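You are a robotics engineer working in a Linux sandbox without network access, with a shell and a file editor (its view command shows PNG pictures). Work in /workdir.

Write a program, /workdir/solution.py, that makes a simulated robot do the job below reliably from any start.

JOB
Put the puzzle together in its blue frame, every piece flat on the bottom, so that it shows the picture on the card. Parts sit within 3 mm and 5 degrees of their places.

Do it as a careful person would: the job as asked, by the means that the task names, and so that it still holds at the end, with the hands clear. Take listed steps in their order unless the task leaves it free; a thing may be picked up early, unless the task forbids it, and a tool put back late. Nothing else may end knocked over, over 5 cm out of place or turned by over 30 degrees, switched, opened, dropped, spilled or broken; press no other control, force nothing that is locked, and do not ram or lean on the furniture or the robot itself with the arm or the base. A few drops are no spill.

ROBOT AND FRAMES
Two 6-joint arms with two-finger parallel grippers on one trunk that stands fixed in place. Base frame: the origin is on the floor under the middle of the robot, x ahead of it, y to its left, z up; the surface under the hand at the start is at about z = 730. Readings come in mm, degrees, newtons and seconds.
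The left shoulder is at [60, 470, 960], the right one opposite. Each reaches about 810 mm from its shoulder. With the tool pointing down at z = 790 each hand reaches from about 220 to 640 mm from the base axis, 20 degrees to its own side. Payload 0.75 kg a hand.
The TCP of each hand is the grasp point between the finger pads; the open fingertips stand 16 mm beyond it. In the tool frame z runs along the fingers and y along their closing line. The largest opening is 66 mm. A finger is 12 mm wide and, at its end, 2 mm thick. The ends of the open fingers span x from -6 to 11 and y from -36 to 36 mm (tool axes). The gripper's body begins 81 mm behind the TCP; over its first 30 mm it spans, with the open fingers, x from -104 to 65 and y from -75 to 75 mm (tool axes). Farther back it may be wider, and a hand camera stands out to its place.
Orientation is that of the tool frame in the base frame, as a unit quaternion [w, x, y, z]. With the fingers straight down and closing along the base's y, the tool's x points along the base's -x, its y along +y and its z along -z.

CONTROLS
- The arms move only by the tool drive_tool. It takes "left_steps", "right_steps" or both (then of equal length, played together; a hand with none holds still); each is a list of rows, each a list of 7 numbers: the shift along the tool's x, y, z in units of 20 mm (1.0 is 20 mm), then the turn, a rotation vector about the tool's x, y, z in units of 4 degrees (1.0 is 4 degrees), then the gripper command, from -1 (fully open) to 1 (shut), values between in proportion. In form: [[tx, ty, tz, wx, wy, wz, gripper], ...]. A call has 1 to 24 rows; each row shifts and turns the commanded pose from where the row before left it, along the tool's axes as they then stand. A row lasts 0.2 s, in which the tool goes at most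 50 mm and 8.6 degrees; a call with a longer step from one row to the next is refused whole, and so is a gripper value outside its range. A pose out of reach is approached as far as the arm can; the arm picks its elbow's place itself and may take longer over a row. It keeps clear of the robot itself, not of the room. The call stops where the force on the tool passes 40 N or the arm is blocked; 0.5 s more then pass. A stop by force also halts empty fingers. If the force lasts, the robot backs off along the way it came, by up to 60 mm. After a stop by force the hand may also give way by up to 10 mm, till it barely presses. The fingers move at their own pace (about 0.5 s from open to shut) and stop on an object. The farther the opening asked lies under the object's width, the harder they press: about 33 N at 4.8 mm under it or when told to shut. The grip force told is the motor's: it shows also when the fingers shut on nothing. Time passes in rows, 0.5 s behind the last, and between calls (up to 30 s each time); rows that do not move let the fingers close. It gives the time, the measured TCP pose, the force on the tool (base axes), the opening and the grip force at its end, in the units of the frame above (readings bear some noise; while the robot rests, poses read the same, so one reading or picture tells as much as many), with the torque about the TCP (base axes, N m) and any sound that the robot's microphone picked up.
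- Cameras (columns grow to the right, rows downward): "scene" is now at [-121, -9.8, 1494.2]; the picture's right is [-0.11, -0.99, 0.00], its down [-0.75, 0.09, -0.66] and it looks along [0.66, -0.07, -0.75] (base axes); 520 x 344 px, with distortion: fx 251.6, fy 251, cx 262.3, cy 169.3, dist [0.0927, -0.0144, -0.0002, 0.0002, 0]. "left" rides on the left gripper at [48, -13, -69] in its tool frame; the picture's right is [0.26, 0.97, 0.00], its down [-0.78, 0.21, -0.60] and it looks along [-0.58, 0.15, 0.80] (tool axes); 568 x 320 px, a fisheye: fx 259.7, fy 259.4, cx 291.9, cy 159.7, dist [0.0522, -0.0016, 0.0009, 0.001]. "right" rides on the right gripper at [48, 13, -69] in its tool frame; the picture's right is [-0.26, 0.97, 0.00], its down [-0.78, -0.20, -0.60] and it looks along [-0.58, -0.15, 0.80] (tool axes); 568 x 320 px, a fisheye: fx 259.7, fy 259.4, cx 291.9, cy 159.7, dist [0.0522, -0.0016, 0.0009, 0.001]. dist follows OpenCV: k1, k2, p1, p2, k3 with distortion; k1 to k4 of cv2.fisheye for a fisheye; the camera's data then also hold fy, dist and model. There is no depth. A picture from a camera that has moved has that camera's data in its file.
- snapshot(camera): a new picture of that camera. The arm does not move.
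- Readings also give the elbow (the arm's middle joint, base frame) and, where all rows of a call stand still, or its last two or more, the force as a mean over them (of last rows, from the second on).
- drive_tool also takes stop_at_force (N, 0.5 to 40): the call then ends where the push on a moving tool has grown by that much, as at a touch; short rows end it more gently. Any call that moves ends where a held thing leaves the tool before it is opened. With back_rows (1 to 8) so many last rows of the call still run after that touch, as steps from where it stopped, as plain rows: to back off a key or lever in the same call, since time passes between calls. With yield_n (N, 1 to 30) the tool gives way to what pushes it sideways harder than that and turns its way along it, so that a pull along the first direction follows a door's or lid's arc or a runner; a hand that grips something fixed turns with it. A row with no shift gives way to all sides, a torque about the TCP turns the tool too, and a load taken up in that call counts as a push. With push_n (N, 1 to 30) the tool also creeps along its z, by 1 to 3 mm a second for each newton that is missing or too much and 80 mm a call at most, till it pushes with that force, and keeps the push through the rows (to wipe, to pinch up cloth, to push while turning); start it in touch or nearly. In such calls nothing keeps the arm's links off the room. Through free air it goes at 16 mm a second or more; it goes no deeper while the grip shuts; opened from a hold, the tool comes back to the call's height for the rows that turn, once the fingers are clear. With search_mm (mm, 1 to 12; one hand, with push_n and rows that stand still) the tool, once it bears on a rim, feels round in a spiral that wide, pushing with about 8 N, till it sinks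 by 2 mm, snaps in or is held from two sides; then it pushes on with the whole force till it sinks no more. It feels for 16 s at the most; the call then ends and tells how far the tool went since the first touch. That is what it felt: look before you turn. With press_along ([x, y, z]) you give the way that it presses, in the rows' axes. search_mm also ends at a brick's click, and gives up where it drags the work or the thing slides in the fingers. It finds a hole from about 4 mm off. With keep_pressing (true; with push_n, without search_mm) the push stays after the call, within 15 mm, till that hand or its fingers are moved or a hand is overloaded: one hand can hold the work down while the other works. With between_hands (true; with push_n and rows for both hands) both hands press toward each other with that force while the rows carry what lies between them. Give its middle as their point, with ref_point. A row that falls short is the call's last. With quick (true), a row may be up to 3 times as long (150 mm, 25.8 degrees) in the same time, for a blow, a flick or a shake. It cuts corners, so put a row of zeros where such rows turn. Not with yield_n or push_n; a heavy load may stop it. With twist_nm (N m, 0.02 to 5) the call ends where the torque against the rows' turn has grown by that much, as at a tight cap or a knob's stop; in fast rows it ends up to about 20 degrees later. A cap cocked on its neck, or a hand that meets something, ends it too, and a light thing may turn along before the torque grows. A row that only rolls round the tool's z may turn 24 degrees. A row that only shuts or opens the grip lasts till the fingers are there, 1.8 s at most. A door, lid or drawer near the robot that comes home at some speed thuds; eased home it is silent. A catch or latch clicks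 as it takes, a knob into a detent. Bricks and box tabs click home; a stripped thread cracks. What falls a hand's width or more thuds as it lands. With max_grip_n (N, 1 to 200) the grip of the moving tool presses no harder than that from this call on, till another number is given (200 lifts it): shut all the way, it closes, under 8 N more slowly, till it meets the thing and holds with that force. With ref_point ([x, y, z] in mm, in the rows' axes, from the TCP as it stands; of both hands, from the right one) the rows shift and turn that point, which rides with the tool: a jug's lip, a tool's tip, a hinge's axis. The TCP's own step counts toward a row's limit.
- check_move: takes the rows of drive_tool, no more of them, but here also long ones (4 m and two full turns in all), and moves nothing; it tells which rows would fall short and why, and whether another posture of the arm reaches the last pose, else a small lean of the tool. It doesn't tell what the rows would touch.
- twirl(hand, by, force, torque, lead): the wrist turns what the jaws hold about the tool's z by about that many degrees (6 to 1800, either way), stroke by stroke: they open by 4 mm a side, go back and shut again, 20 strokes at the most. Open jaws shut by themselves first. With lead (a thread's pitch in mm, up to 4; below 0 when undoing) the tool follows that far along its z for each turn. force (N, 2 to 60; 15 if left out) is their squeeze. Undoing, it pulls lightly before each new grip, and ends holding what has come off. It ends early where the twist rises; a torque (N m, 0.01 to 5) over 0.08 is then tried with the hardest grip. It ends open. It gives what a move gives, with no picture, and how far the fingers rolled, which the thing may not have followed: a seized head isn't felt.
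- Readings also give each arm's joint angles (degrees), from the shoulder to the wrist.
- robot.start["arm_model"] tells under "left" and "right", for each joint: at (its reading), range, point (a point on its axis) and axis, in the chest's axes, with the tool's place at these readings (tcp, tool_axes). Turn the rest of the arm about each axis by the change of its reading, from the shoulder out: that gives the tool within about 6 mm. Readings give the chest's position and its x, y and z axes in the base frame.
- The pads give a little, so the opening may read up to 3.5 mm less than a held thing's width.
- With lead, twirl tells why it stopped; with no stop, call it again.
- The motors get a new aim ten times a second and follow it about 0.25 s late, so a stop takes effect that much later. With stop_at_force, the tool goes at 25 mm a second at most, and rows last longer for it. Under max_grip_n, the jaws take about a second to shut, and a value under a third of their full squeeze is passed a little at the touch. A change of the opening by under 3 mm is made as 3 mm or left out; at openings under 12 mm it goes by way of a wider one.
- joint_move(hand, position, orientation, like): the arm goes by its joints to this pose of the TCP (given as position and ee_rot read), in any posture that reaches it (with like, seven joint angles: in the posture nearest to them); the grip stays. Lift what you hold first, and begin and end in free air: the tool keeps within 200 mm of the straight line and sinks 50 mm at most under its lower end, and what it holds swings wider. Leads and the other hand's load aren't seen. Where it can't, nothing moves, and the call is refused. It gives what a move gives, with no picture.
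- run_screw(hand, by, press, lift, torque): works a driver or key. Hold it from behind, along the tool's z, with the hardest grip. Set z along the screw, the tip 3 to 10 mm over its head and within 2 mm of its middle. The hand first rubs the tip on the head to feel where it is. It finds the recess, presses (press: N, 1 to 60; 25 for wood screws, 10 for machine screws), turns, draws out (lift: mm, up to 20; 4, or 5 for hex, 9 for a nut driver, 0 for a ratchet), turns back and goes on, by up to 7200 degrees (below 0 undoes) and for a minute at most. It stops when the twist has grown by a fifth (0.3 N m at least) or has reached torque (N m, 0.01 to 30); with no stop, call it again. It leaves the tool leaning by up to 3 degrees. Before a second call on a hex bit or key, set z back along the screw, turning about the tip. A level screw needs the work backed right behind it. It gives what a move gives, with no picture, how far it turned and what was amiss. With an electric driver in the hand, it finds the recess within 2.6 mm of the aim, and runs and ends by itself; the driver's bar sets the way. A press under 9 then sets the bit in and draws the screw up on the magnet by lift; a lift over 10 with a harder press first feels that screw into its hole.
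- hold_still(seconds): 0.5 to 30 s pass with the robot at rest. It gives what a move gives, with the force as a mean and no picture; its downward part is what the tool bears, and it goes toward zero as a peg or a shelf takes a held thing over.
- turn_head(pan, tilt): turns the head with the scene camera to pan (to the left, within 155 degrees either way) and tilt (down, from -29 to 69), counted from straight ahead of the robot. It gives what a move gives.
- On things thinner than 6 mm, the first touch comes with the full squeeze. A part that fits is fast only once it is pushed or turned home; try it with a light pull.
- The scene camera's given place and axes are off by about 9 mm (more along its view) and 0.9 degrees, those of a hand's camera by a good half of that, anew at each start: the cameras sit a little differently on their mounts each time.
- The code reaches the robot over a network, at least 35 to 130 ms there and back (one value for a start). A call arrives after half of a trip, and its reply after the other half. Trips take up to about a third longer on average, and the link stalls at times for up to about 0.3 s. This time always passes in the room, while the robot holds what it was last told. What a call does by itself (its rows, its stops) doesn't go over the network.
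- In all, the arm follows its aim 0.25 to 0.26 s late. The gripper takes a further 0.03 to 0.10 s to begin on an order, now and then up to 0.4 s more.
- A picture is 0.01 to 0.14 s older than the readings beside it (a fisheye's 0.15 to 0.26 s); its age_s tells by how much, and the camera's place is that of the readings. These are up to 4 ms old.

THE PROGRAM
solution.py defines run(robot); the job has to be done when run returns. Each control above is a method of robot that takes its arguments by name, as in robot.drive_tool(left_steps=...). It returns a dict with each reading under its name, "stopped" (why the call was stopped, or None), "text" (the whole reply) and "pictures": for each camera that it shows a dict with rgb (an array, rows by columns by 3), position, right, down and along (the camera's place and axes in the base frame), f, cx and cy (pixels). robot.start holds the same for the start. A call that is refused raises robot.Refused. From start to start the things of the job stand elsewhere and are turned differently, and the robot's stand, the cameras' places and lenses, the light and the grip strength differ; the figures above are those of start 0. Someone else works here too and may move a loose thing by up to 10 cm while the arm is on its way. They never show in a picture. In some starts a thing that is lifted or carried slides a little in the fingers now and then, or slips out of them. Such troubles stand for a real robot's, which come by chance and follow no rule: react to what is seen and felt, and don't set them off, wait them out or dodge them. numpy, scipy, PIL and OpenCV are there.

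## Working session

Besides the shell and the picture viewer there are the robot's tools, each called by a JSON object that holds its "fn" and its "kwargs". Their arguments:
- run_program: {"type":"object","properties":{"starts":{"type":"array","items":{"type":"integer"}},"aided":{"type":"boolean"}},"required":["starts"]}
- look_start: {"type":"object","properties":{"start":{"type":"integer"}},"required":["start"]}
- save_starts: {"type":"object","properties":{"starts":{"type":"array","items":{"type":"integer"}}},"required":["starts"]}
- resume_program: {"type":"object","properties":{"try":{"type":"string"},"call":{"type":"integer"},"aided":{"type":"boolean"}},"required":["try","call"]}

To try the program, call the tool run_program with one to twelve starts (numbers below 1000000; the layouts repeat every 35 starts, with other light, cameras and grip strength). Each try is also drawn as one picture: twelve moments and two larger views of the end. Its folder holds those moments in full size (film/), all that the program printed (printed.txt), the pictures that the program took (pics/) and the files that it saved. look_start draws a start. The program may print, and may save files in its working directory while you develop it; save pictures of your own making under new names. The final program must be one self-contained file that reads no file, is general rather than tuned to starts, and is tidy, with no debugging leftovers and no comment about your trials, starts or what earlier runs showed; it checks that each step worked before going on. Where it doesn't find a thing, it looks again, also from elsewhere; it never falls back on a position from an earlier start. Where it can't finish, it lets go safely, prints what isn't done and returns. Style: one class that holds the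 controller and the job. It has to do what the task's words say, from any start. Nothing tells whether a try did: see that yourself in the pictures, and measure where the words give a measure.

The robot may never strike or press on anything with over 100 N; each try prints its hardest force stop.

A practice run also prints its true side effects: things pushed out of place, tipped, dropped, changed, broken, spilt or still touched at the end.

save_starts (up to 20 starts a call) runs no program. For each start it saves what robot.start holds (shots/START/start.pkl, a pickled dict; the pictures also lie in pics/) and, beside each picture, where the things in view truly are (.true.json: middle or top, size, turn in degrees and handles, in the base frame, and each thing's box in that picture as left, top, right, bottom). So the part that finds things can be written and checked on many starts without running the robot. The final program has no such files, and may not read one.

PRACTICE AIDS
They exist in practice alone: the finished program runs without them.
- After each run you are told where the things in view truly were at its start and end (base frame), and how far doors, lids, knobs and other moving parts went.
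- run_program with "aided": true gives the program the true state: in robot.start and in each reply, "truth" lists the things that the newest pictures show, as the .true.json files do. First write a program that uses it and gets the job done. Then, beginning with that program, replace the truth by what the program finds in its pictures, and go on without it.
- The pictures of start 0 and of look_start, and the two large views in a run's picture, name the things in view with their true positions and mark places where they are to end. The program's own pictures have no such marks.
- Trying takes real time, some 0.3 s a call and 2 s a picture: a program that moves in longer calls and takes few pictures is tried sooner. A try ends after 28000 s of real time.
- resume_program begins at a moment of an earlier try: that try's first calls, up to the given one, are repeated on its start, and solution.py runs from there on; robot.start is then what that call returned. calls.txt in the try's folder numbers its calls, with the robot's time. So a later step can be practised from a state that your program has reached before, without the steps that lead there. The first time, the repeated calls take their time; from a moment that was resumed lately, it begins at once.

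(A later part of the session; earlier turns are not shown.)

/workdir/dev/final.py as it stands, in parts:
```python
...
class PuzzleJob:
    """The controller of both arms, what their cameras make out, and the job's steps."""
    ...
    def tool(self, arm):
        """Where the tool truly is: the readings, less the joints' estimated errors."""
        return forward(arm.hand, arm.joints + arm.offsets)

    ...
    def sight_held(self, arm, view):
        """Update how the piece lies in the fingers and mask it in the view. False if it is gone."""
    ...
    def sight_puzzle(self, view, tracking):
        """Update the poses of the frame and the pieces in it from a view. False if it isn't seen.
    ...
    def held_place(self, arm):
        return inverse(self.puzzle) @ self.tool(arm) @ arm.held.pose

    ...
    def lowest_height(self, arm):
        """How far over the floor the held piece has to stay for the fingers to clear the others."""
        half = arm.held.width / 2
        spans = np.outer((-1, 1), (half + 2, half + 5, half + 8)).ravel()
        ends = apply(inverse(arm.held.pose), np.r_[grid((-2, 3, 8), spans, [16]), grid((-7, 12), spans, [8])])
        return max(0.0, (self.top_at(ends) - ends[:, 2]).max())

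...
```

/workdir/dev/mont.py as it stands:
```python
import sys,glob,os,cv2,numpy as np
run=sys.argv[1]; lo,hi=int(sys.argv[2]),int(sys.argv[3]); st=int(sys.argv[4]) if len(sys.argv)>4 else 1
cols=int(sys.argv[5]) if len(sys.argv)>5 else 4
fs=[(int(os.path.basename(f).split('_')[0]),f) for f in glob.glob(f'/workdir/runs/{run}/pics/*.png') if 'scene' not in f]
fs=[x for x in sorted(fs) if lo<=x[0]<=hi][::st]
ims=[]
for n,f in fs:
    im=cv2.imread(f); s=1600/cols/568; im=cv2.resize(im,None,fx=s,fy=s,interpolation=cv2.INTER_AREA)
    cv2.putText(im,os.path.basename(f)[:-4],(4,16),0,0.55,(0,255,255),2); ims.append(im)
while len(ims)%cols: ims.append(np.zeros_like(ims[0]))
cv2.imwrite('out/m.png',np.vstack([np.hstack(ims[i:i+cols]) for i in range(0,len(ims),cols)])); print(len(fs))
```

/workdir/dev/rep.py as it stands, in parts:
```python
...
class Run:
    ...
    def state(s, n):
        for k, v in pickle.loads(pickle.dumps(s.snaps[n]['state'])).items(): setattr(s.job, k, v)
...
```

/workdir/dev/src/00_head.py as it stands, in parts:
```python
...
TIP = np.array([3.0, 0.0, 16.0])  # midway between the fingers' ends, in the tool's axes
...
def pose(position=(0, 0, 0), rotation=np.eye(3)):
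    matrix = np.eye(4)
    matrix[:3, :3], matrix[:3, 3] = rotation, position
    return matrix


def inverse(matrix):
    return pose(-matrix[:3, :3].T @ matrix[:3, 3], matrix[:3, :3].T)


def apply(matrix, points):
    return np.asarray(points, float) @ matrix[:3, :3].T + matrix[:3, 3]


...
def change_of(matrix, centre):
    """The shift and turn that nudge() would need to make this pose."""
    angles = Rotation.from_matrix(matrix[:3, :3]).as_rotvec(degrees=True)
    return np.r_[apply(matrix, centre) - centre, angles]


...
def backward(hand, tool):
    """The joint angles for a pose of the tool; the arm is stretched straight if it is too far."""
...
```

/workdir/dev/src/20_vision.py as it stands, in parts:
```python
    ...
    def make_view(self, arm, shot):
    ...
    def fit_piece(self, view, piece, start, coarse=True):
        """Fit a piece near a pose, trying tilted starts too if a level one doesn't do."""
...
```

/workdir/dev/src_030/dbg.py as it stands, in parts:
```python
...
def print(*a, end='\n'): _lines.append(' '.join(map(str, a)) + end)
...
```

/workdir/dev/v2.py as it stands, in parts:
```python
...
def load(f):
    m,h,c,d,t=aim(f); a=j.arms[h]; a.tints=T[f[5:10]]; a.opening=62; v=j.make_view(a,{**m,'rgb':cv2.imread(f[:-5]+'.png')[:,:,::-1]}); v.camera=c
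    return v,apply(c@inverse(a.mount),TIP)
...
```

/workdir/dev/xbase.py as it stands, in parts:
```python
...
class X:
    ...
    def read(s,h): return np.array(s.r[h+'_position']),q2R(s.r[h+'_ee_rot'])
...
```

```bash
cd /workdir/dev; cp -r src src_033; cp final.py final_033.py; sed -n 1,182p src/10_motion.py; cat mk.sh; cat mkres.py; cat xbase.py; sed -n 1,60p src/00_head.py
```

```text
class PuzzleJob:
    """The controller of both arms, what their cameras make out, and the job's steps."""

    def __init__(self, robot):
        self.robot = robot
        self.picture = harbour_picture()
        self.inside_edges = picture_edges(self.picture)
        self.models = [piece_model(piece, self.picture, self.inside_edges) for piece in PIECES]
        self.rim_edges = make_edges(*along_polygon(box(*-RIM_OUTER, *RIM_OUTER), 2), FRAME_BLUE, z=RIM_Z)
        self.rim_edges["part"] = RIM
        self.templates = self.make_templates()
        self.frame = None  # its pose, level
        self.puzzle = None  # its pose as the arm at work sees it from close by
        self.card = None  # the pose of its picture
        self.loose = {}  # piece: where it was last seen, and how surely
        self.placed = {}  # piece: its pose in the frame
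        self.failures = []  # grips that didn't work
        self.slides = []  # pieces that had to be slid before they could be gripped
        self.checks = []  # pieces that needed a closer look since the last one was moved
        self.arms = {hand: SimpleNamespace(
            hand=hand, offsets=np.zeros(6), lead=np.full(6, 0.25), command=-1.0, tints=[], held=None,
            parked=False) for hand in SHOULDERS}
        self.take_readings(robot.start)
        for arm in self.arms.values():
            arm.aim = arm.joints.copy()
            shot = robot.start["pictures"][arm.hand]
            axes = np.array([shot["right"], shot["down"], shot["along"]]).T
            camera = pose(shot["position"], Rotation.from_matrix(axes).as_matrix())
            arm.mount = inverse(self.tool(arm)) @ camera

    # ---- Moving the arms ----

    def take_readings(self, reply):
        for hand, arm in self.arms.items():
            rotation = Rotation.from_quat(np.roll(reply[f"{hand}_ee_rot"], -1)).as_matrix()
            arm.joints = backward(hand, pose(reply[f"{hand}_position"], rotation))
            arm.opening = reply[f"{hand}_gripper_width"]

    def tool(self, arm):
        """Where the tool truly is: the readings, less the joints' estimated errors."""
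        return forward(arm.hand, arm.joints + arm.offsets)

    def drive(self, arm, aims, rest=1):
        """Lead the commanded pose through these joint aims. False if the arm didn't get there."""
        aims = [arm.aim, *aims]
        aims += aims[-1:] * rest
        for first in range(0, len(aims) - 1, 24):
            part = aims[first:first + 25]
            rows = self.rows_between([forward(arm.hand, joints) for joints in part], arm.command)
            try:
                reply = self.robot.drive_tool(**{f"{arm.hand}_steps": rows})
            except self.robot.Refused:
                return False
            self.take_readings(reply)
            if reply["stopped"] or "short" in reply["text"]:
                arm.aim = arm.joints.copy()
                return False
            arm.aim = part[-1]
        return True

    @staticmethod
    def rows_between(poses, command):
        steps = [change_of(inverse(a) @ b, np.zeros(3)) for a, b in zip(poses, poses[1:])]
        return [[*np.round(step / (20, 20, 20, 4, 4, 4), 7).tolist(), command] for step in steps]

    def set_opening(self, arm, opening):
        arm.command = float(np.clip(1 - 2 * opening / FULL_OPENING, -1, 1))
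        self.drive(arm, [], rest=2)

    def step(self, arm, goal, pace=12.0, learn=0.5):
        """A short straight move to a true pose, allowing for the friction in each joint.

        arm.lead is how far an aim has to be ahead of a joint that turns forward. It learns from a
        share of what the move missed, which should be none where the hand may touch something.
        """
        target = backward(arm.hand, goal) - arm.offsets
        needed = target - arm.joints
        heading = np.sign(needed) * (abs(needed) > (0.02, 0.06, 0.05, 0.06, 0.06, 0.15))
        start = arm.joints + arm.lead + (heading - 1) / 2 * dead_band(target)
        change = change_of(goal @ inverse(self.tool(arm)), goal[:3, 3])
        count = int(max(np.linalg.norm(change[:3]) / pace, np.linalg.norm(change[3:]) / 4)) + 1
        finished = self.drive(arm, [start + needed * part / count for part in range(1, count + 1)])
        arm.lead = arm.lead + learn * finished * np.clip(target - arm.joints, -0.8, 0.8)
        return finished

    def rub(self, arm, point, press, track):
        """Bear down with a point of the hand by about `press` newtons and slide it along a track of
        level shifts. Waist and wrist alone do the sliding, so that the push stays the same."""
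        local, band = apply(inverse(self.tool(arm)), point), dead_band(arm.joints)
        slopes = np.stack([apply(forward(arm.hand, arm.joints + arm.offsets + 0.01 * axis), local) - point
                           for axis in np.eye(6)], 1) * 100
        levers = np.r_[0, -slopes[2, 1:3], 0, 0, 0]
        middle = arm.joints + arm.lead - band / 2 * (1, 0, 1, 1, 1, 1) + press * levers / (levers @ levers)
        turns = np.zeros((len(track) + 1, 6))
        turns[1:, [0, 4]] = np.linalg.lstsq(slopes[:2, [0, 4]], np.transpose(track), rcond=0.05)[0].T
        return self.drive(arm, list(middle + turns[1:] + np.sign(np.diff(turns, axis=0)) * band / 2), rest=0)

    def clearance(self, tool):
        """How far the hand stays from the card."""
        body = apply(tool, HAND_BODY)
        if self.card is None:
            return max(body[:, 2].min() - CARD_TOP, 500 - body[:, 0].max())
        local = apply(inverse(self.card), body)
        return max(body[:, 2].min() - CARD_TOP, local[:, 2].min(),
                   local[:, 0].min() - 155, -155 - local[:, 0].max())

    def reachable(self, hand, tool, margin):
        """The joint angles for a pose if they keep a margin from their limits, else None."""
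        joints = backward(hand, tool)
        room = np.r_[joints - JOINT_RANGES[0], JOINT_RANGES[1] - joints + self.arms[hand].offsets]
        return joints if room.min() > margin else None

    def leg(self, hand, start, end):
        """Joint angles that take the fingertips straight from pose to pose, or None."""
        first, last = backward(hand, start), backward(hand, end)
        tips = apply(start, TIP), apply(end, TIP)
        swing = np.linalg.norm(change_of(end @ inverse(start), TIP)[3:])
        count = int(max(np.linalg.norm(tips[1] - tips[0]) / 35, swing / 7)) + 1
        least_room = min(10, self.clearance(start), self.clearance(end)) - 1
        while True:
            tools = [start]
            for part in np.arange(1, count + 1) / count:
                rotation = forward(hand, first + part * (last - first))[:3, :3]
                tools.append(pose(tips[0] + part * (tips[1] - tips[0]) - rotation @ TIP, rotation))
            rows = np.array(self.rows_between(tools, 0))
            if np.linalg.norm(rows[:, 3:6], axis=1).max() < 1.8:
                break
            count += 1 + count // 8
        path = [self.reachable(hand, tool, 1.0) for tool in tools[1:]]
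        blocked = any(joints is None for joints in path)
        return None if blocked or min(map(self.clearance, tools)) < least_room else path

    def route(self, hand, start, goal):
        """A path that rises clear of the pieces, crosses over and comes down, or None."""
        def above(tool, height):
            return raised(tool, max(0.0, height - apply(tool, TIP)[2]))

        def drawn_in(tool):
            joints = backward(hand, tool)
            joints[1:5] = 20, 95, 0, 65
            return forward(hand, joints)

        up, over = above(start, CARRY_HEIGHT), above(goal, CARRY_HEIGHT)
        for detour in ([], [above(up, 880), above(over, 880)], [drawn_in(goal)],
                       [drawn_in(start), drawn_in(goal)]):
            stops = [start, up, *detour, over, goal]
            legs = [self.leg(hand, a, b) for a, b in zip(stops, stops[1:]) if not np.allclose(a, b)]
            if all(legs):
                return [joints for leg in legs for joints in leg]
        return None

    def travel(self, arm, goal):
        """Take the tool to a true pose, with the other arm out of the way."""
        self.make_way(arm)
        arm.parked = False
        return self.follow(arm, self.route(arm.hand, self.tool(arm), goal))

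    def make_way(self, arm):
        for other in self.arms.values():
            if other is not arm and not other.parked:
                self.park(other)

    def follow(self, arm, path):
        if not path:
            return path is not None
        path = np.array([arm.joints] + [joints - arm.offsets for joints in path])
        aims, heading = [], np.zeros(6)
        for joints, change in zip(path[1:], np.diff(path, axis=0)):
            heading = np.where(abs(change) > 0.05, np.sign(change), heading)
            aims.append(joints + arm.lead + (heading - 1) / 2 * dead_band(joints))
        finished = self.drive(arm, aims)
        arm.lead = np.clip(arm.lead + 0.7 * finished * (path[-1] - arm.joints), -2.5, 2.5)
        return finished

    def park(self, arm):
        joints = np.array([-8 if arm.hand == "left" else -12, 0, 95, 0, 80, 0], float)
        joints[5] = np.clip(arm.joints[5], -100, 100)
        goal = forward(arm.hand, joints)
        arm.parked = self.follow(arm, self.route(arm.hand, self.tool(arm), goal))

#!/bin/bash
cd /workdir/dev; cat src/[0-8]*.py src/dbg.py $1 > ../solution.py; python -m py_compile ../solution.py
# usage: mkres.py RUN snap driver.py  -> solution.py that restores the job's state at that snapshot
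import sys,pickle,base64,glob,subprocess,re
run,n,drv=sys.argv[1],int(sys.argv[2]),sys.argv[3]
d=f'/workdir/runs/{run}'; L=pickle.load(open(d+'/log.pkl','rb')); snaps=[e for e in L['log'] if e['name']=='snapshot']
st=snaps[n]['state']; call=[i for i,e in enumerate(L['log']) if e is snaps[n]][0]
src=''.join(open(f).read() for f in sorted(glob.glob('src/[0-8]*.py')))+open('src/dbg.py').read()
shots={h:{k:v for k,v in s.items() if k!='rgb'} for h,s in L['start']['pictures'].items()}
src+=f"\nimport base64\nSTATE,SHOTS=pickle.loads(base64.b64decode({base64.b64encode(pickle.dumps((st,shots)))!r}))\n"+open(drv).read()
src+='''
def run(robot):
    if not robot.start.get('pictures') or 'left' not in robot.start['pictures']: robot.start['pictures']=SHOTS
    def go(self):
        for k,v in STATE.items(): setattr(self,k,v)
        self.take_readings(robot.start); experiment(self)
    PuzzleJob.go=go; spied(robot,PuzzleJob,'go')
'''
open('../solution.py','w').write(src); compile(src,'s','exec')
print('call',call,'t',L['log'][call-1]['t']); print(open(d+'/calls.txt').read().split('\n')[call-2:call+2])
import numpy as np, pickle, time
from scipy.spatial.transform import Rotation as Rot
np.set_printoptions(precision=2,suppress=True,linewidth=200)
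DOWN=np.diag([-1.,1,-1])
def q2R(q): return Rot.from_quat([q[1],q[2],q[3],q[0]]).as_matrix()
def Rz(a):
    c,s=np.cos(np.radians(a)),np.sin(np.radians(a)); return np.array([[c,-s,0],[s,c,0],[0,0,1.]])
def Ry(a):
    c,s=np.cos(np.radians(a)),np.sin(np.radians(a)); return np.array([[c,0,s],[0,1.,0],[-s,0,c]])
def Rx(a):
    c,s=np.cos(np.radians(a)),np.sin(np.radians(a)); return np.array([[1.,0,0],[0,c,-s],[0,s,c]])
L1,L2,L3,KINK=305.9,300.,199.7,11.3
def SH(h): return np.array([60,470 if h=='left' else -470,960.])
def fk(h,q):
    a=np.radians(q[1]+KINK); A=Rz(q[0]); B=A@Ry(q[1]+q[2]-90)
    R=B@Rx(q[3])@Ry(q[4])@Rx(q[5])@Ry(90)
    return SH(h)+A@[L1*np.sin(a),0,L1*np.cos(a)]+L2*B[:,0]+L3*R[:,2],R
def ik(h,p,R,check=True):
    w=p-L3*R[:,2]-SH(h); r=np.hypot(w[0],w[1]); d=np.hypot(r,w[2])
    c=(L1**2+d*d-L2**2)/(2*L1*d)
    if abs(c)>=1: return None
    a=np.arctan2(r,w[2])-np.arccos(c)
    b=np.degrees(np.arctan2(L1*np.cos(a)-w[2],r-L1*np.sin(a)))
    q0=np.degrees(np.arctan2(w[1],w[0])); q1=np.degrees(a)-KINK
    M=(Rz(q0)@Ry(b)).T@R@Ry(-90)
    q=np.array([q0,q1,b+90-q1,np.degrees(np.arctan2(M[1,0],-M[2,0])),np.degrees(np.arccos(np.clip(M[0,0],-1,1))),np.degrees(np.arctan2(M[0,1],M[0,2]))])
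    if check and (q[1]>66 or q[2]<15 or q[2]>165 or q[4]>120 or q[4]<12 or abs(q[5])>170 or abs(q[3])>120): return None
    return q
def joints(h,r):
    j=r[h+'_joint angles']; s=-1 if h=='left' else 1
    return np.array([s*j[0],j[1],j[3],s*j[4],j[5],s*j[6]])
class X:
    def __init__(s,robot):
        s.robot=robot; r=s.r=robot.start; s.log=[]; s.g={'left':-1,'right':-1}; s.moves=[]
        s.cmd={h:s.read(h) for h in ('left','right')}
    def read(s,h): return np.array(s.r[h+'_position']),q2R(s.r[h+'_ee_rot'])
    def rows(s,h,p,R,g,step=40):
        p0,R0=s.cmd[h]
        q0,q1=ik(h,p0,R0,False),ik(h,p,R,False)
        n=int(max(1,np.ceil(np.linalg.norm(p-p0)/step)))
        while True:
            out=[];pc,Rc=p0,R0
            for i in range(1,n+1):
                pn,Rn=fk(h,q0+(q1-q0)*i/n); pn[2]=p0[2]+(p[2]-p0[2])*i/n
                if np.linalg.norm((p-p0)[:2])<60: pn=p0+(p-p0)*i/n
                out.append([*(Rc.T@(pn-pc)/20),*(np.degrees(Rot.from_matrix(Rc.T@Rn).as_rotvec())/4),g]); pc,Rc=pn,Rn
            o=np.array(out)
            if np.linalg.norm(o[:,:3],axis=1).max()*20<=step+1e-6 and np.linalg.norm(o[:,3:6],axis=1).max()<2.1: return o.tolist()
            n+=1
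    def move(s,h,p,R,g=None,step=40,still=0,quiet=False,**kw):
        p=np.array(p,float)
        if ik(h,p,R) is None: print('unreachable',h,p); return None
        if g is not None: s.g[h]=g
        rw=s.rows(h,p,R,s.g[h],step)+[[0,0,0,0,0,0,s.g[h]]]*still
        for i in range(0,len(rw),24): r=s.robot.drive_tool(**{h+'_steps':rw[i:i+24]},**kw)
        s.cmd[h]=(p,R); s.r=r
        e=r[h+'_position']-p; a=np.degrees(Rot.from_matrix(q2R(r[h+'_ee_rot'])@R.T).as_rotvec())
        s.moves.append(dict(hand=h,cmd=(p,R),read={k:v for k,v in r.items() if k not in('text','pictures','truth')}))
        if not quiet or r['stopped']: print(h,'cmd',p,'err',e,'ang',a.round(1),r[h+'_ft_force'],r['stopped'],r[h+'_gripper_width'])
        if r['stopped'] or np.linalg.norm(e)>25 or np.linalg.norm(a)>5:
            print('RESYNC',r['text'][:200]); s.cmd[h]=s.read(h)
        return r
    def snap(s,h,tag=None):
        r=s.robot.snapshot(camera=h)
        s.log.append(dict(tag=tag,hand=h,pic=r['pictures'][h],read={k:v for k,v in s.r.items() if k not in('text','pictures','truth')},cmd=s.cmd.get(h),truth=r.get('truth')))
        return r['pictures'][h]
    def save(s): pickle.dump(dict(log=s.log,start=s.robot.start,moves=s.moves),open('log.pkl','wb'))
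"""Assemble the harbour jigsaw in its blue frame, with two arms and their hand cameras.

Lengths are in mm and angles in degrees; a pose is a 4 x 4 matrix. The puzzle's axes start in the
middle of the finished picture's face: x to its right, y to its top, z up. Every piece is modelled
in these axes, so a piece is in its place when its pose equals the frame's.
"""
import itertools
import re
from functools import partial
from types import SimpleNamespace

import cv2
import numpy as np
from scipy.ndimage import gaussian_filter1d
from scipy.optimize import least_squares
from scipy.spatial.transform import Rotation

# The arms.
SHOULDERS = {"left": np.array([60.0, 470.0, 960.0]), "right": np.array([60.0, -470.0, 960.0])}
UPPER_ARM, FOREARM, WRIST_TO_TCP, ELBOW_KINK = 305.9, 300.0, 199.7, 11.3
JOINT_RANGES = np.array([(-120, -50, 14, -115, 9, -171), (120, 70, 160, 115, 118, 171)])
TIP = np.array([3.0, 0.0, 16.0])  # midway between the fingers' ends, in the tool's axes
FULL_OPENING = 66.0
PLATFORM_FRONT, PLATFORM_TOP = 160.0, 845.0  # the deck that carries the arms
HAND_BODY = np.array([(x, y, z) for xs, half, zs in (((-5, 11), 36, (16,)), ((40, 75), 35, (-55, -100)),
                                                    ((-104, 65), 75, (-81, -130)), ((-50, 50), 50, (-200,)))
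                      for x in xs for y in (-half, half) for z in zs], float)

# The cut. Pieces are numbered from the bottom left, row by row.
CUTS_X, CUTS_Y = (-100, -53, 1, 49, 100), (-75, -27, 26, 75)
KNOBS_Y = ((-56, -46, -51), (4.5, 4.5, -3), (53, 53, 55.5))  # per row, on the upright cuts
KNOBS_X = ((-74, -21, 30, 72), (-81.5, -31, 30, 69.5))  # per column, on the level cuts
KNOB_RADIUS, KNOB_REACH, KNOB_NECK, HALF_GAP = 6.6, 6.92, 4.85, 0.4
THICKNESS = 16.0
PIECES, RIM = range(12), 12  # the parts of the puzzle

# The frame, the board under it and the card.
RIM_OUTER, RIM_WIDTH, RIM_Z = np.array([118, 93]), 17.5, -8.7
FRAME_BLUE = (60, 100, 170)
BOARD_OUTER, BOARD_Z, TABLE_Z = np.array([370, 170]), -21.7, -30.5
FACE_HEIGHT = 760.5  # of the finished puzzle over the floor, roughly
CARD_SCALE, CARD_LEAN, CARD_HEIGHT, CARD_TOP = 1.38, 29.0, 850.0, 955.0
CARRY_HEIGHT = 800.0
LEANS = (-15, 0, 10, 18, 25, 31, 36)  # of the hand in a grip; the farther it has to reach, the more
SKEWS = ((0, 12), (0, -12), (8, 0), (-8, 0), (8, 12), (-8, -12))  # for the very edge of its reach
DETOUR_COST = 2.5  # of putting a piece down to grip it anew, in the planner's measure
MOST_MOVES = 90
ORDER = (8, 9, 10, 11, 4, 5, 6, 7, 0, 1, 2, 3)


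def turn(axis, angle):
    """Rotation matrix about the axis "x", "y" or "z"."""
    c, s = np.cos(np.radians(angle)), np.sin(np.radians(angle))
    if axis == "x":
        return np.array([[1, 0, 0], [0, c, -s], [0, s, c]])
    if axis == "y":
        return np.array([[c, 0, s], [0, 1, 0], [-s, 0, c]])
    return np.array([[c, -s, 0], [s, c, 0], [0, 0, 1]])
```

```bash
cd /workdir/runs/034_start104031; sed -n 70,125p calls.txt | tr '\n' ';'; ls pics | grep png | sed -n 25,55p | tr '\n' ' '; cd ../../dev; cat rep.py; sed -n 1,40p src/20_vision.py; grep -n "def fit_piece" -A22 src/20_vision.py; grep -n "def find_fingertips" -A48 src/*.py | cut -d- -f3-
```

```text
70 106.9 s snapshot;71 110.7 s drive_tool;72 110.8 s snapshot;73 112.2 s drive_tool;74 112.3 s snapshot;75 113.5 s drive_tool;76 113.6 s snapshot;77 114.8 s drive_tool;78 114.8 s snapshot;79 116.3 s drive_tool;80 116.3 s snapshot;81 117.4 s drive_tool;82 117.4 s snapshot;83 119.1 s drive_tool;84 119.1 s snapshot;85 120.1 s drive_tool;86 120.2 s snapshot;87 121.6 s drive_tool;88 121.7 s snapshot;89 122.9 s drive_tool;90 123.0 s snapshot;91 124.0 s drive_tool;92 124.1 s snapshot;93 125.3 s drive_tool;94 126.7 s drive_tool;95 126.8 s snapshot;96 128.7 s drive_tool;97 128.8 s snapshot;98 134.7 s drive_tool;99 134.8 s snapshot;100 138.6 s drive_tool;101 138.7 s snapshot;102 144.4 s drive_tool;103 144.5 s snapshot;104 148.8 s drive_tool;105 148.9 s snapshot;106 154.6 s drive_tool;107 154.7 s snapshot;108 158.9 s drive_tool;109 159.0 s snapshot;110 163.2 s drive_tool;111 163.3 s snapshot;112 168.8 s drive_tool;113 168.9 s snapshot;114 174.9 s drive_tool;115 177.4 s drive_tool;116 177.5 s snapshot;117 180.0 s drive_tool;118 180.0 s snapshot;119 183.0 s drive_tool;120 183.1 s snapshot;121 186.3 s drive_tool;122 189.8 s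 drive_tool;123 189.9 s snapshot;124 192.2 s drive_tool;125 192.3 s snapshot;064_right.png 067_right.png 072_right.png 074_right.png 076_right.png 079_right.png 081_right.png 084_right.png 087_right.png 089_right.png 091_right.png 093_right.png 095_right.png 098_right.png 100_right.png 102_right.png 104_right.png 106_right.png 109_right.png 112_right.png 114_right.png 117_right.png 119_right.png 122_right.png 124_right.png 127_right.png 129_right.png 132_right.png 134_right.png 138_left.png 140_left.png import glob, pickle, time, json, sys
for f in sorted(glob.glob('/workdir/dev/src/[0-8]*.py')): SRC = globals().get('SRC', '') + open(f).read()
exec(SRC)
np.set_printoptions(precision=2, suppress=True, linewidth=200)
SIZES=[(60,47),(53,61),(74,47),(50,61),(46,79),(80,52),(47,79),(64,52),(60,48),(53,62),(74,48),(50,62)]
class Run:
    def __init__(s, name):
        s.dir = glob.glob(f'/workdir/runs/{name}*')[0]; d = pickle.load(open(s.dir + '/log.pkl', 'rb')); s.log = d['log']
        d['start'] = d['start'] if (d['start'].get('pictures') or {}).get('left') else pickle.load(open(glob.glob(f"/workdir/runs/019_start{s.dir.split('start')[-1]}")[0] + '/log.pkl', 'rb'))['start']
        s.job = PuzzleJob(SimpleNamespace(start=d['start'])); s.snaps = [e for e in s.log if e['name'] == 'snapshot']
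        s.files = sorted((f for f in glob.glob(s.dir + '/pics/*.png') if not f.split('/')[-1].startswith('000')), key=lambda f: int(f.split('/')[-1].split('_')[0]))
        s.num = int(s.dir.split('start')[-1])
    def state(s, n):
        for k, v in pickle.loads(pickle.dumps(s.snaps[n]['state'])).items(): setattr(s.job, k, v)
    def view(s, n, final=False):
        e = s.snaps[n]; s.state(n); h = e['kw']['camera']
        if final:
            st = s.snaps[-1]['state']; s.job.frame = st['frame']; s.job.arms[h].offsets = st['arms'][h].offsets; s.job.arms[h].mount = st['arms'][h].mount
        shot = dict(e['shot']); shot['rgb'] = cv2.imread(s.files[n])[:, :, ::-1]
        return s.job.make_view(s.job.arms[h], shot)
    def truth(s):
        out = {}
        for f in glob.glob(f'/workdir/shots/{s.num % 35}/pics/*.true.json'):
            for t in json.load(open(f))['things']:
                if t['name'] == 'puzzle piece': out[SIZES.index(tuple(map(int, t['size'][:2])))] = t
                else: out[t['name']] = t
        return out
def canvas(v, k=1.4, mask=False):
    im = np.clip(v.rgb[:, :, ::-1], 0, 255).astype(np.uint8)
    if mask: im[v.free == 0] = im[v.free == 0] * 0.6 + (0, 0, 80)
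    return cv2.resize(im, None, fx=k, fy=k, interpolation=cv2.INTER_CUBIC)
def dots(im, v, P, col=(0, 255, 0), r=0):
    k = im.shape[1] / 568
    for u in project(v, P):
        if np.isfinite(u).all() and abs(u).max() < 2000: cv2.circle(im, tuple(np.round((u + .5) * k - .5).astype(int).tolist()), r, col, -1)
def text(im, t, p=(5, 18), col=(0, 0, 255)): cv2.putText(im, t, tuple(map(int, p)), 0, .55, col, 2)
def sheet(ims, cols):
    ims = list(ims)
    while len(ims) % cols: ims.append(ims[0] * 0)
    cv2.imwrite('/workdir/dev/out/m.png', np.vstack([np.hstack(ims[i:i + cols]) for i in range(0, len(ims), cols)]))
def yaw_of(T): return np.degrees(np.arctan2(T[1, 0], T[0, 0]))
def bbc(m): return (m.outline.min(0) + m.outline.max(0)) / 2

    # ---- Reading the pictures ----

    def look(self, arm):
        """A new view from the arm's camera, with its colour cast taken out."""
        shot = self.robot.snapshot(camera=arm.hand)["pictures"][arm.hand]
        return self.make_view(arm, shot)

    def make_view(self, arm, shot):
        rgb = np.asarray(shot["rgb"], np.float32)
        pixels = rgb[::4, ::4].reshape(-1, 3)
        hue = chroma(pixels)
        plain = ((pixels.min(1) > 120) & (pixels.max(1) < 250)
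                 & (abs(hue[:, 0] - 0.05) < 0.09) & (abs(hue[:, 1]) < 0.05))
        if plain.sum() > 500 and len(arm.tints) < 12:
            arm.tints.append(np.median(unit(pixels[plain]), 0) / unit(np.array([1.06, 1.02, 0.92])))
        if arm.tints:
            rgb = rgb / np.median(arm.tints, 0).astype(np.float32)
        view = SimpleNamespace(
            arm=arm, rgb=rgb, hue=chroma(rgb), joints=arm.joints, camera=self.tool(arm) @ arm.mount,
            middle=np.array([shot["cx"], shot["cy"]]), focal=np.array([shot["f"], shot["fy"]]),
            distortion=np.r_[np.asarray(shot["dist"])[3::-1], 1])
        view.free = np.zeros(rgb.shape[:2], np.uint8)
        cv2.circle(view.free, tuple(view.middle.astype(int).tolist()), 285, 1, -1)
        lengths = np.arange(0, 81, 5)
        for side in (1, -1):
            outline = np.r_[finger_line("front", arm.opening, side, lengths[::-1]),
                            finger_line("back", arm.opening, side, lengths)]
            self.hide(view, project(view, apply(self.tool(arm), outline)))
        return view

    @staticmethod
    def hide(view, pixels):
        """Mark a polygon of the view, with a small border, as not to be read."""
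        polygon = [np.round(pixels).astype(np.int32)]
        view.free = view.free.copy()
        cv2.fillPoly(view.free, polygon, 0)
        cv2.polylines(view.free, polygon, True, 0, 5)

    @staticmethod
276:    def fit_piece(self, view, piece, start, coarse=True):
277-        """Fit a piece near a pose, trying tilted starts too if a level one doesn't do."""
278-        model, widths, best = self.models[piece], self.search_widths(view, piece, start), None
279-        for tilt in ((0, 0), (13, 0), (-13, 0), (0, 13), (0, -13)):
280-            guess = start @ nudge((0, 0, 0, *tilt, 0), model.centre)
281-            fit = self.fit(view, model.edges, guess, (5, 5, 6, 5, 5, 6), widths)
282-            if best is None or fit.support > best.support:
283-                best = fit
284-            if best.support > 0.7 or not coarse:
285-                break
286-        return best
287-
288-    def fit_seated(self, view, piece, place):
289-        """Fit a piece between its neighbours, near a pose in the frame."""
290-        start = self.puzzle @ place
291-        return self.fit(view, self.seated_edges(piece), start, (2, 2, 3, 3, 3, 2),
292-                        self.search_widths(view, piece, start)[1:])
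src/30_survey.py:20:    def find_fingertips(self):
        """Calibrate both cameras' mounts, over the light table where the first picture won't do."""
        def over_table(arm):
            self.set_opening(arm, FULL_OPENING)
            for heading, (x, y) in itertools.product((180, 90, -90), ((400, 100), (380, 250))):
                tool = pose((x, y if arm.hand == "left" else -y - 250, 840), upright(heading))
                if self.travel(arm, tool) and self.calibrate_mount(arm, self.look(arm)):
                    return True
            return False

        unknown = [arm for hand, arm in self.arms.items()
                   if not self.calibrate_mount(arm, self.make_view(arm, self.robot.start["pictures"][hand]))]
        return all(over_table(arm) for arm in unknown)

    def sight_frame(self, arm, sightings, near, spread):
        """Look for the frame from where the arm is, and refine the arms' joint errors by it."""
        view = self.look(arm)
        fit = self.find_frame(view, near, spread)
        if fit:
            sightings.append((arm, arm.joints, inverse(view.camera) @ fit.pose))
            self.solve_offsets(sightings)
        return view, fit

    def solve_offsets(self, sightings):
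        """The joint errors and the frame's pose that make all sightings of it agree."""
        def unpack(values):
            offsets = dict(zip(self.arms, values[:12].reshape(2, 6)))
            return offsets, pose(values[12:15], turn("z", values[15]))

        def misses(values):
            offsets, frame = unpack(values)
            parts = [values[:12] / np.tile((1.2, 0.8, 0.8, 3, 2, 2.5), 2),
                     [(values[14] - FACE_HEIGHT) / 3, (values[15] + 90) / 4]]
            for arm, joints, seen in sightings:
                found = forward(arm.hand, joints + offsets[arm.hand]) @ arm.mount @ seen
                parts.append(change_of(inverse(frame) @ found, np.zeros(3)) / (2, 2, 1, 0.4, 0.4, 0.3))
            return np.concatenate(parts)

        arm, joints, seen = sightings[-1]
        guess = (forward(arm.hand, joints + arm.offsets) @ arm.mount @ seen)[:3, 3]
        values = least_squares(misses, np.r_[np.zeros(12), guess, -90], loss="soft_l1", f_scale=2).x
        offsets, self.frame = unpack(values)
        for hand, arm in self.arms.items():
            arm.offsets = offsets[hand]

    def calibrate(self):
        """View the frame from several postures of each arm. The views, or None if it isn't found."""
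        right, sightings, views = self.arms["right"], [], []
        for arm in self.arms.values():
```

```bash
cd /workdir/runs; grep -L -e "is complete" -e "placed 12" 0[23]*/printed.txt | tr '\n' ' '; echo; ls -d 0[23]*/log.pkl | cut -d_ -f1 | uniq -c | tr '\n' ' '; cd ../dev; cat src/dbg.py; sed -n 1,19p src/30_survey.py; grep -n "def nudge" -A8 src/00_head.py; grep -n "def dead_band" -A8 src/00_head.py; cat ../runs/034_start104031/pics/106_right.json; grep -n "def search_widths" -A8 src/20_vision.py; cat r1.py
```

```text
020_start2/printed.txt 021_start12/printed.txt 021_start21/printed.txt 021_start29/printed.txt 021_start30/printed.txt 024_start4212/printed.txt 026_start4212/printed.txt 027_start4212/printed.txt 028_start21/printed.txt 029_start21/printed.txt 029_start34/printed.txt 029_start5/printed.txt 029_start56/printed.txt 
      1 020      10 021      12 022      12 023       1 025       1 026       1 027       8 028       4 029       2 035 

import pickle, time, builtins
np.set_printoptions(precision=2, suppress=True, linewidth=200)
_lines = []
def print(*a, end='\n'): _lines.append(' '.join(map(str, a)) + end)
class Spy:
    def __init__(s, robot): s.r = robot; s.log = []; s.start = robot.start; s.Refused = robot.Refused; s.job = None; s.tag = ''; s.t = 0
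    def __getattr__(s, name):
        def call(**kw):
            rep = getattr(s.r, name)(**kw); s.t = rep.get('time_s', s.t)
            e = dict(name=name, kw=kw, tag=s.tag, t=s.t, rep={k: v for k, v in rep.items() if k != 'pictures'})
            if name == 'snapshot':
                shot = dict(rep['pictures'][kw['camera']]); shot['rgb'] = None; e['shot'] = shot; e['n'] = sum(x['name'] == 'snapshot' for x in s.log)
                j = s.job
                e['state'] = pickle.loads(pickle.dumps(dict(arms=j.arms, frame=j.frame, puzzle=j.puzzle, card=j.card, loose=j.loose, placed=j.placed)))
                print('   snap', e['n'], 'call', len(s.log) + 1)
            if name == 'check_move' and 'short' in rep['text']: print('CHECK', rep['text'][:200].replace('\n', '|'))
            if name == 'drive_tool' and (rep['stopped'] or 'short' in rep['text']): print('STOP', s.tag, rep['stopped'], rep['text'][:300].replace('\n', '|'))
            s.log.append(e); return rep
        return call
def spied(robot, cls, method):
    spy = Spy(robot); job = spy.job = cls(spy); t = time.process_time()
    try: getattr(job, method)()
    finally:
        open('notes.txt', 'w').write(''.join(_lines))
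        pickle.dump(dict(log=spy.log, start=robot.start), open('log.pkl', 'wb')); builtins.print('placed', len(job.placed), 'cpu', round(time.process_time() - t), 'sim', spy.t, 'calls', len(spy.log))

    # ---- Getting to know the arms and the table ----

    def calibrate_mount(self, arm, view):
        """Find where the camera sits on the hand from how it sees the fingertips."""
        edges, tool = finger_edges(arm.opening), self.tool(arm)
        view = SimpleNamespace(**{**vars(view), "free": np.ones_like(view.free)})
        light = np.minimum(view.rgb.max(2), 130) / 130
        aside = np.cross(edges["ahead"], unit(edges["point"] - arm.mount[:3, 3]))
        aside = unit(aside * (aside * edges["normal"]).sum(1, keepdims=True))
        sight = arm.mount[:3, :3] @ np.diag([1, 1, 2])
        poses = np.array([tool @ pose(sight @ shift) for shift in grid(*[np.arange(-10, 11)] * 3)])
        start = self.best_pose(view, light, np.r_[edges["point"] + 1.3 * aside, edges["point"] - 1.3 * aside],
                               np.repeat([[1.0], [-1.0]], len(edges), 0), poses)
        fit = self.fit(view, edges, start, (4, 4, 4, 0.4, 0.4, 0.4), (5, 3, 2, 2), self.dark_edges)
        if fit.support > 0.8:
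            arm.mount = inverse(fit.pose) @ view.camera
        return fit.support > 0.8

79:def nudge(change, centre):
80-    """The pose that shifts by change[:3] and turns by change[3:] about a centre."""
81-    rotation = cv2.Rodrigues(np.radians(np.asarray(change[3:], float)))[0]
82-    return pose(centre - rotation @ centre + change[:3], rotation)
83-
84-
85-def change_of(matrix, centre):
86-    """The shift and turn that nudge() would need to make this pose."""
87-    angles = Rotation.from_matrix(matrix[:3, :3]).as_rotvec(degrees=True)
338:def dead_band(joints):
339-    """How far each joint's aim has to come back before the joint follows it the other way."""
340-    return np.array([0.28, 1.0 + max(joints[1] - 35, 0) / 28, 0.7, 0.24, 0.4, 0.2])
341-
342-
343-def project(view, points):
344-    """The pixels at which a fisheye view shows these points."""
345-    local = apply(inverse(view.camera), points)
346-    radius = np.hypot(local[..., 0], local[..., 1]) + 1e-9
{"position": [397.5, -144.1, 857.8], "right": [0.2224, 0.9713, -0.0836], "down": [0.9006, -0.1718, 0.3994], "along": [0.3735, -0.1642, -0.9129], "f": 259.7, "cx": 291.9, "cy": 159.7, "fy": 259.4, "dist": [0.0522, -0.0016, 0.0009, 0.001], "model": "fisheye", "age_s": 0.192}271:    def search_widths(self, view, piece, place):
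272-        """From coarse to fine, the widths in pixels that a piece's edges are sought in."""
273-        distance = np.linalg.norm(apply(place, self.models[piece].centre) - view.camera[:3, 3])
274-        return [max(2.0, round(width * view.focal[0] / distance)) for width in (5, 3.5, 2, 1, 0.5)]
275-
276-    def fit_piece(self, view, piece, start, coarse=True):
277-        """Fit a piece near a pose, trying tilted starts too if a level one doesn't do."""
278-        model, widths, best = self.models[piece], self.search_widths(view, piece, start), None
279-        for tilt in ((0, 0), (13, 0), (-13, 0), (0, 13), (0, -13)):
exec(open('vis0.py').read())
L=pickle.load(open('../runs/006_start16/log.pkl','rb'))['log']
rows=[]
for sz in SIZES:
    ims=[]
    for e in L:
        if e['tag'][0]=='piece' and tuple(map(int,e['tag'][1][:2]))==sz:
            t=e['tag'][2]; To=mk(Rz(t['yaw']),np.array(t['centre'])+[0,0,8])
            ims.append(rect(e['pic'],inv(campose(e['pic']))@To,-50,50,-50,50,0.6))
    print(sz,len(ims))
    while len(ims)<5: ims.append(np.zeros((167,167,3),np.uint8))
    rows.append(np.hstack(ims))
cv2.imwrite('out/m.png',np.hstack([np.vstack(rows[:6]),np.vstack(rows[6:])])[:,:,::-1])
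```

```bash
cd /workdir/runs; ls 024_start4212 025_start4212 026_start4212; head -12 026_start4212/notes.txt; head -3 026_start4212/calls.txt;  tail -2 026_start4212/calls.txt; ls 026_start4212/pics | head -4; cd ../dev; python mont.py 024_start4212 84 130 1 5
```

```text
024_start4212:
calls.txt
film.png
printed.txt
solution.py

025_start4212:
calls.txt
film.png
log.pkl
notes.txt
printed.txt
solution.py

026_start4212:
calls.txt
film.png
log.pkl
notes.txt
printed.txt
solution.py
   snap 0 call 5
   snap 1 call 7
   snap 2 call 9
   snap 3 call 11
   snap 4 call 13
   snap 5 call 16
   snap 6 call 18
   snap 7 call 20
   snap 8 call 24
   snap 9 call 26
   snap 10 call 28
   snap 11 call 30
1 2.4 s drive_tool
2 3.4 s drive_tool
3 5.4 s drive_tool
523 799.6 s snapshot
524 803.8 s drive_toolls: cannot access '026_start4212/pics': No such file or directory
Traceback (most recent call last):
  File "/workdir/dev/mont.py", line 11, in <module>
    cv2.imwrite('out/m.png',np.vstack([np.hstack(ims[i:i+cols]) for i in range(0,len(ims),cols)])); print(len(fs))
                            ~~~~~~~~~^^^^^^^^^^^^^^^^^^^^^^^^^^^^^^^^^^^^^^^^^^^^^^^^^^^^^^^^^^^^
ValueError: need at least one array to concatenate
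```

View /workdir/dev/out/m.png

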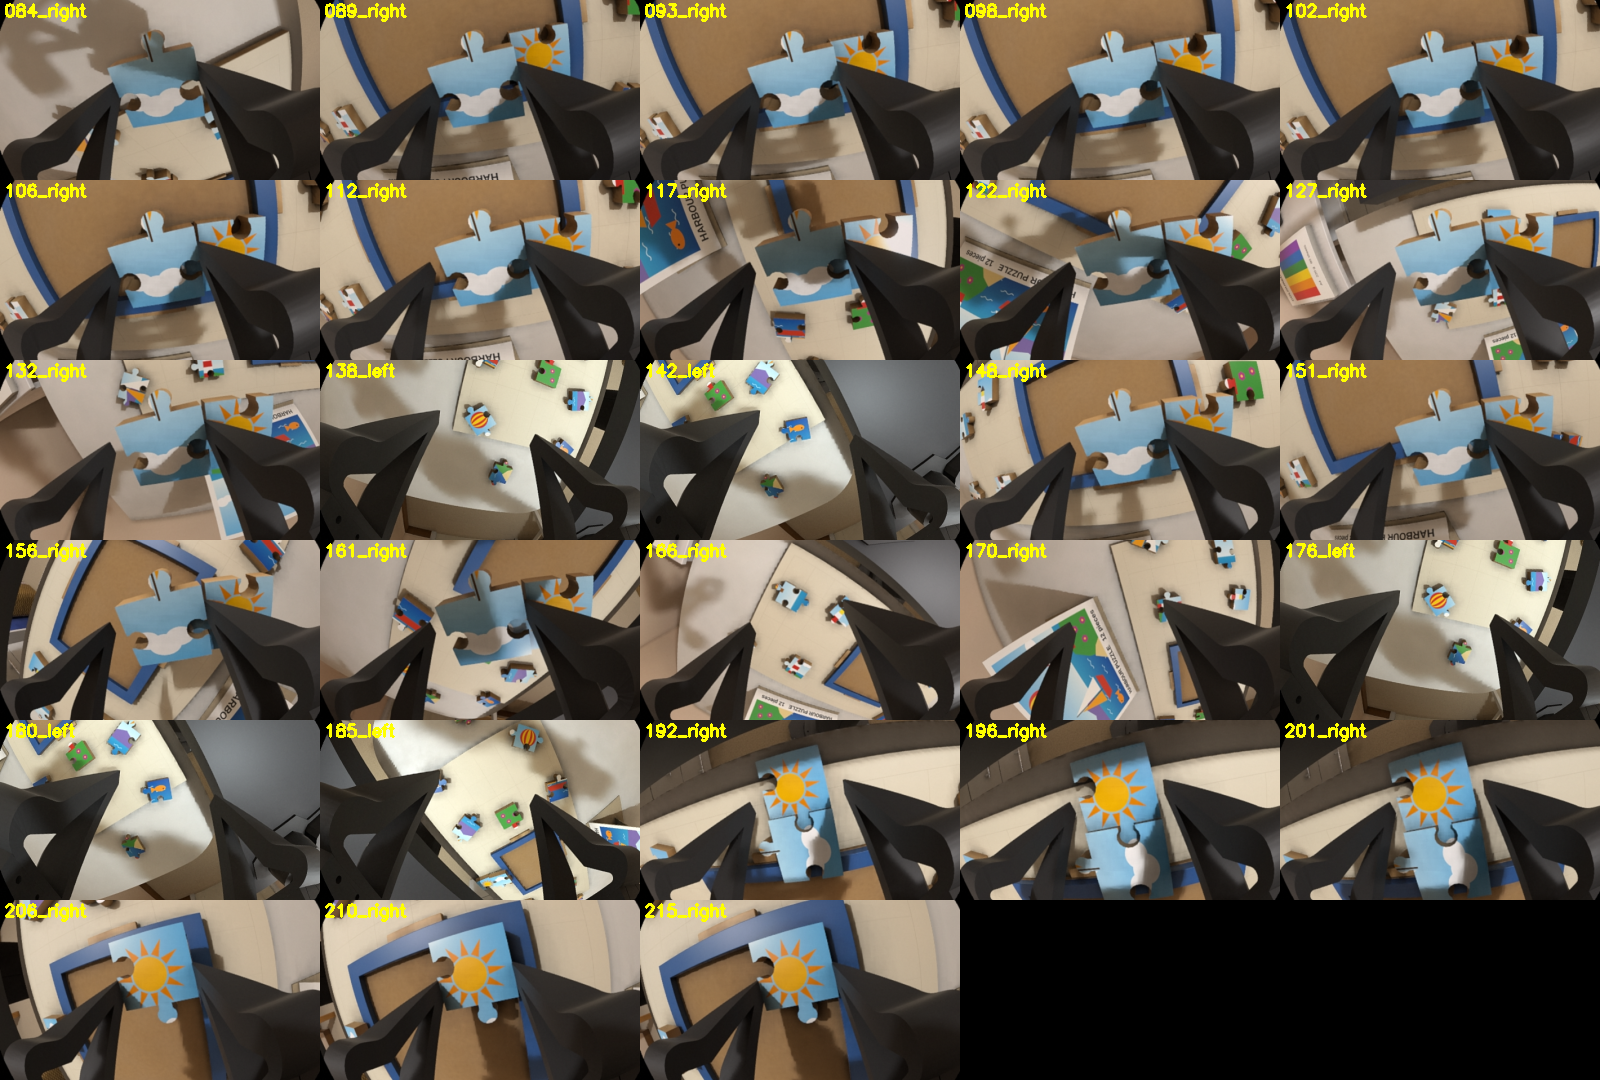

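```bash
cd /workdir/runs; for r in 025 026 027; do cmp 024_start4212/calls.txt ${r}_start4212/calls.txt; done; awk 'NR>1 && $2-p>3.6 && $4=="drive_tool"{printf "%s ",$1} {p=$2}' 024_start4212/calls.txt; echo; ls -d 0[23]*/pics | cut -d_ -f1 | uniq -c | tr '\n' ' '; cd ../dev
cat > w1.py <<'EOF'
exec(open('rep.py').read())
PuzzleJob.note=lambda *a:None
j=PuzzleJob(SimpleNamespace(start=pickle.load(open('../runs/035_start104031/log.pkl','rb'))['start']))
R=Run('035_start104031')
def cam(m): return pose(m['position'],Rotation.from_matrix(np.array([m['right'],m['down'],m['along']]).T).as_matrix())
mount0=j.arms['right'].mount.copy()
n=[i for i,e in enumerate(R.snaps) if e['state']['arms']['right'].held and e['state']['arms']['right'].held.piece==9][-1]
R.state(n); j=R.job; arm=j.arms['right']; print(n,arm.held.width,arm.opening,arm.joints,arm.lead,arm.aim-arm.joints)
def view(k,op):
    f=f'../runs/034_start104031/pics/{k:03d}_right'; m=json.load(open(f+'.json')); arm.joints=backward('right',cam(m)@inverse(mount0)); arm.opening=op
    return j.make_view(arm,{**m,'rgb':cv2.imread(f+'.png')[:,:,::-1]})
op=arm.opening
for k in (89,91,93,95,98,100,102,104,106):
    v=view(k,op); ok=j.sight_held(arm,v), j.sight_puzzle(v,k!=89)
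    print(k,ok,change_of(j.held_place(arm),j.models[9].centre),'tip in piece',apply(inverse(arm.held.pose),np.array([[3,-27,16],[3,27,16.]]))[:,2],'lowest',j.lowest_height(arm), 'z',apply(j.tool(arm),TIP))
st=dict(arms=j.arms,frame=j.frame,puzzle=j.puzzle,card=j.card,loose=j.loose,placed=j.placed)
arm.aim=arm.joints+R.snaps[n]['state']['arms']['right'].aim-R.snaps[n]['state']['arms']['right'].joints
pickle.dump(st,open('wedge.pkl','wb'))
held=arm.held; v=view(109,held.width+9)
for s in (-1,1):
    start=j.tool(arm)@pose((0,s*4.5,0))@held.pose
    f=j.fit_piece(v,9,start,coarse=False); print(s,f.support,change_of(inverse(start)@f.pose,j.models[9].centre))
EOF
python w1.py
```

```text
024_start4212/calls.txt 025_start4212/calls.txt differ: byte 5, line 1
024_start4212/calls.txt 026_start4212/calls.txt differ: byte 2299, line 112
024_start4212/calls.txt 027_start4212/calls.txt differ: byte 2347, line 114
12 14 16 23 24 27 31 33 34 44 58 90 91 112 113 118 119 158 205 206 281 282 366 369 391 401 439 440 444 448 452 456 467 470 471 564 604 605 607 630 631 638 658 720 721 726 731 736 741 742 744 747 750 793 794 799 804 809 814 817 820 823 870 1080 1200 1201 1248 1249 3225 
     12 030      12 031      12 032      12 033      12 034       2 035 38 53.2 51.8 [37.35 47.65 71.32  7.51 72.62 33.22] [ 0.06  0.35  0.62 -0.32  0.16  0.38] [-0.25 -0.36  0.25 -0.68  0.23  0.24]
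89 (True, True) [ 0.51  4.44 28.32  0.94 -0.25 -0.1 ] tip in piece [-5.53 -5.84] lowest 6.754552699447428 z [ 439.02 -148.8   782.65]
91 (True, True) [-0.81  2.71 18.92  0.23 -0.07  0.17] tip in piece [-5.55 -5.79] lowest 6.698890818019327 z [ 436.1  -147.65  771.68]
93 (True, True) [-0.61  0.61 16.9  -0.11  0.07 -0.08] tip in piece [-5.56 -5.78] lowest 6.698417427667467 z [ 434.34 -147.38  770.76]
95 (True, True) [ 0.73  0.21 13.54  0.4   0.24  0.  ] tip in piece [-5.46 -5.83] lowest 6.798808190273748 z [ 434.15 -148.59  768.05]
98 (True, True) [ 1.09 -0.72 10.78 -0.03 -0.06 -0.08] tip in piece [-5.51 -5.82] lowest 6.766281497946011 z [ 433.03 -149.1   765.23]
100 (True, True) [-0.31  0.18  7.64  0.32  0.13 -0.12] tip in piece [-5.51 -5.82] lowest 6.758502331225152 z [ 434.17 -147.65  761.72]
102 (True, True) [ 1.01 -2.21  8.86 -0.35 -0.33 -0.22] tip in piece [-5.58 -5.84] lowest 6.777793188380205 z [ 431.65 -148.86  763.2 ]
104 (True, True) [ 1.3  -3.64  5.57 -0.2  -0.05 -0.09] tip in piece [-5.58 -5.88] lowest 6.830221747806208 z [ 430.21 -149.3   760.35]
106 (True, True) [ 0.38 -1.63  7.19 -0.05 -0.44  0.06] tip in piece [-5.57 -5.87] lowest 6.820406934792402 z [ 432.11 -148.71  761.74]
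-1 0.8717948717948718 [-4.51 -0.02 -0.03 -0.   -0.    0.01]
1 0.8717948717948718 [ 4.48  0.02  0.02 -0.01 -0.    0.02]
```

```bash
cd /workdir/dev; sed -i 's/102,104,106):/102,104,106,109):/; s/v=view(109,held/v=view(112,held/' w1.py; python w1.py | tail -3; sed -n 88,125p ../runs/024_start4212/calls.txt | tr '\n' ';' | sed 's/drive_tool/d/g; s/snapshot/S/g'; echo; grep -v -e snap -e held -e "frame \[" ../runs/026_start4212/notes.txt | cut -c1-130 | grep -n -e "== piece" -e RECOVER -e FAILED -e unseen -e PIVOT | head -30
```

```text
109 (True, True) [ 0.02 -0.76  6.83  0.04 -0.05  0.45] tip in piece [-5.58 -5.87] lowest 6.825548987231201 z [ 433.15 -148.3   761.43]
-1 0.27807486631016043 [-0.54 -0.08  1.68 -4.44  1.86  1.47]
1 0.9526315789473684 [-0.13  0.67 -0.88 -0.69  1.57  1.32]
88 134.7 s d;89 134.8 s S;90 140.3 s d;91 145.3 s d;92 145.5 s S;93 147.0 s d;94 147.1 s S;95 148.4 s d;96 148.7 s S;97 150.7 s d;98 150.8 s S;99 154.1 s d;100 154.3 s S;101 155.3 s d;102 155.4 s S;103 156.9 s d;104 157.0 s S;105 158.1 s d;106 158.2 s S;107 159.5 s d;108 160.9 s d;109 161.0 s S;110 162.8 s d;111 162.9 s S;112 167.2 s d;113 172.7 s d;114 175.3 s d;115 175.4 s S;116 175.6 s S;117 177.1 s d;118 181.1 s d;119 185.3 s d;120 185.5 s S;121 186.9 s d;122 189.6 s d;123 192.8 s d;124 196.0 s d;125 197.5 s d;
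79:561.5 == piece 9 right [-1. -0.] 10.0 True [486.47 -51.31 765.71]
83:588.3 SEAT unseen 8 0.13
84:588.3 RECOVER 8 [484.6   -1.67 765.23]
89:645.2 == piece 8 right [-1. -0.] 18.0 False [ 408.98 -316.06  754.67]
105:678.0 == piece 9 right [0. 1.] 10.0 False [ 460.5  -315.54  756.12]
119:716.8 == piece 10 left [1. 0.] 18.0 True [622.76 265.12 752.04]
127:757.9 == piece 10 right [-1. -0.] 25.0 False [313.77 113.82 755.62]
```

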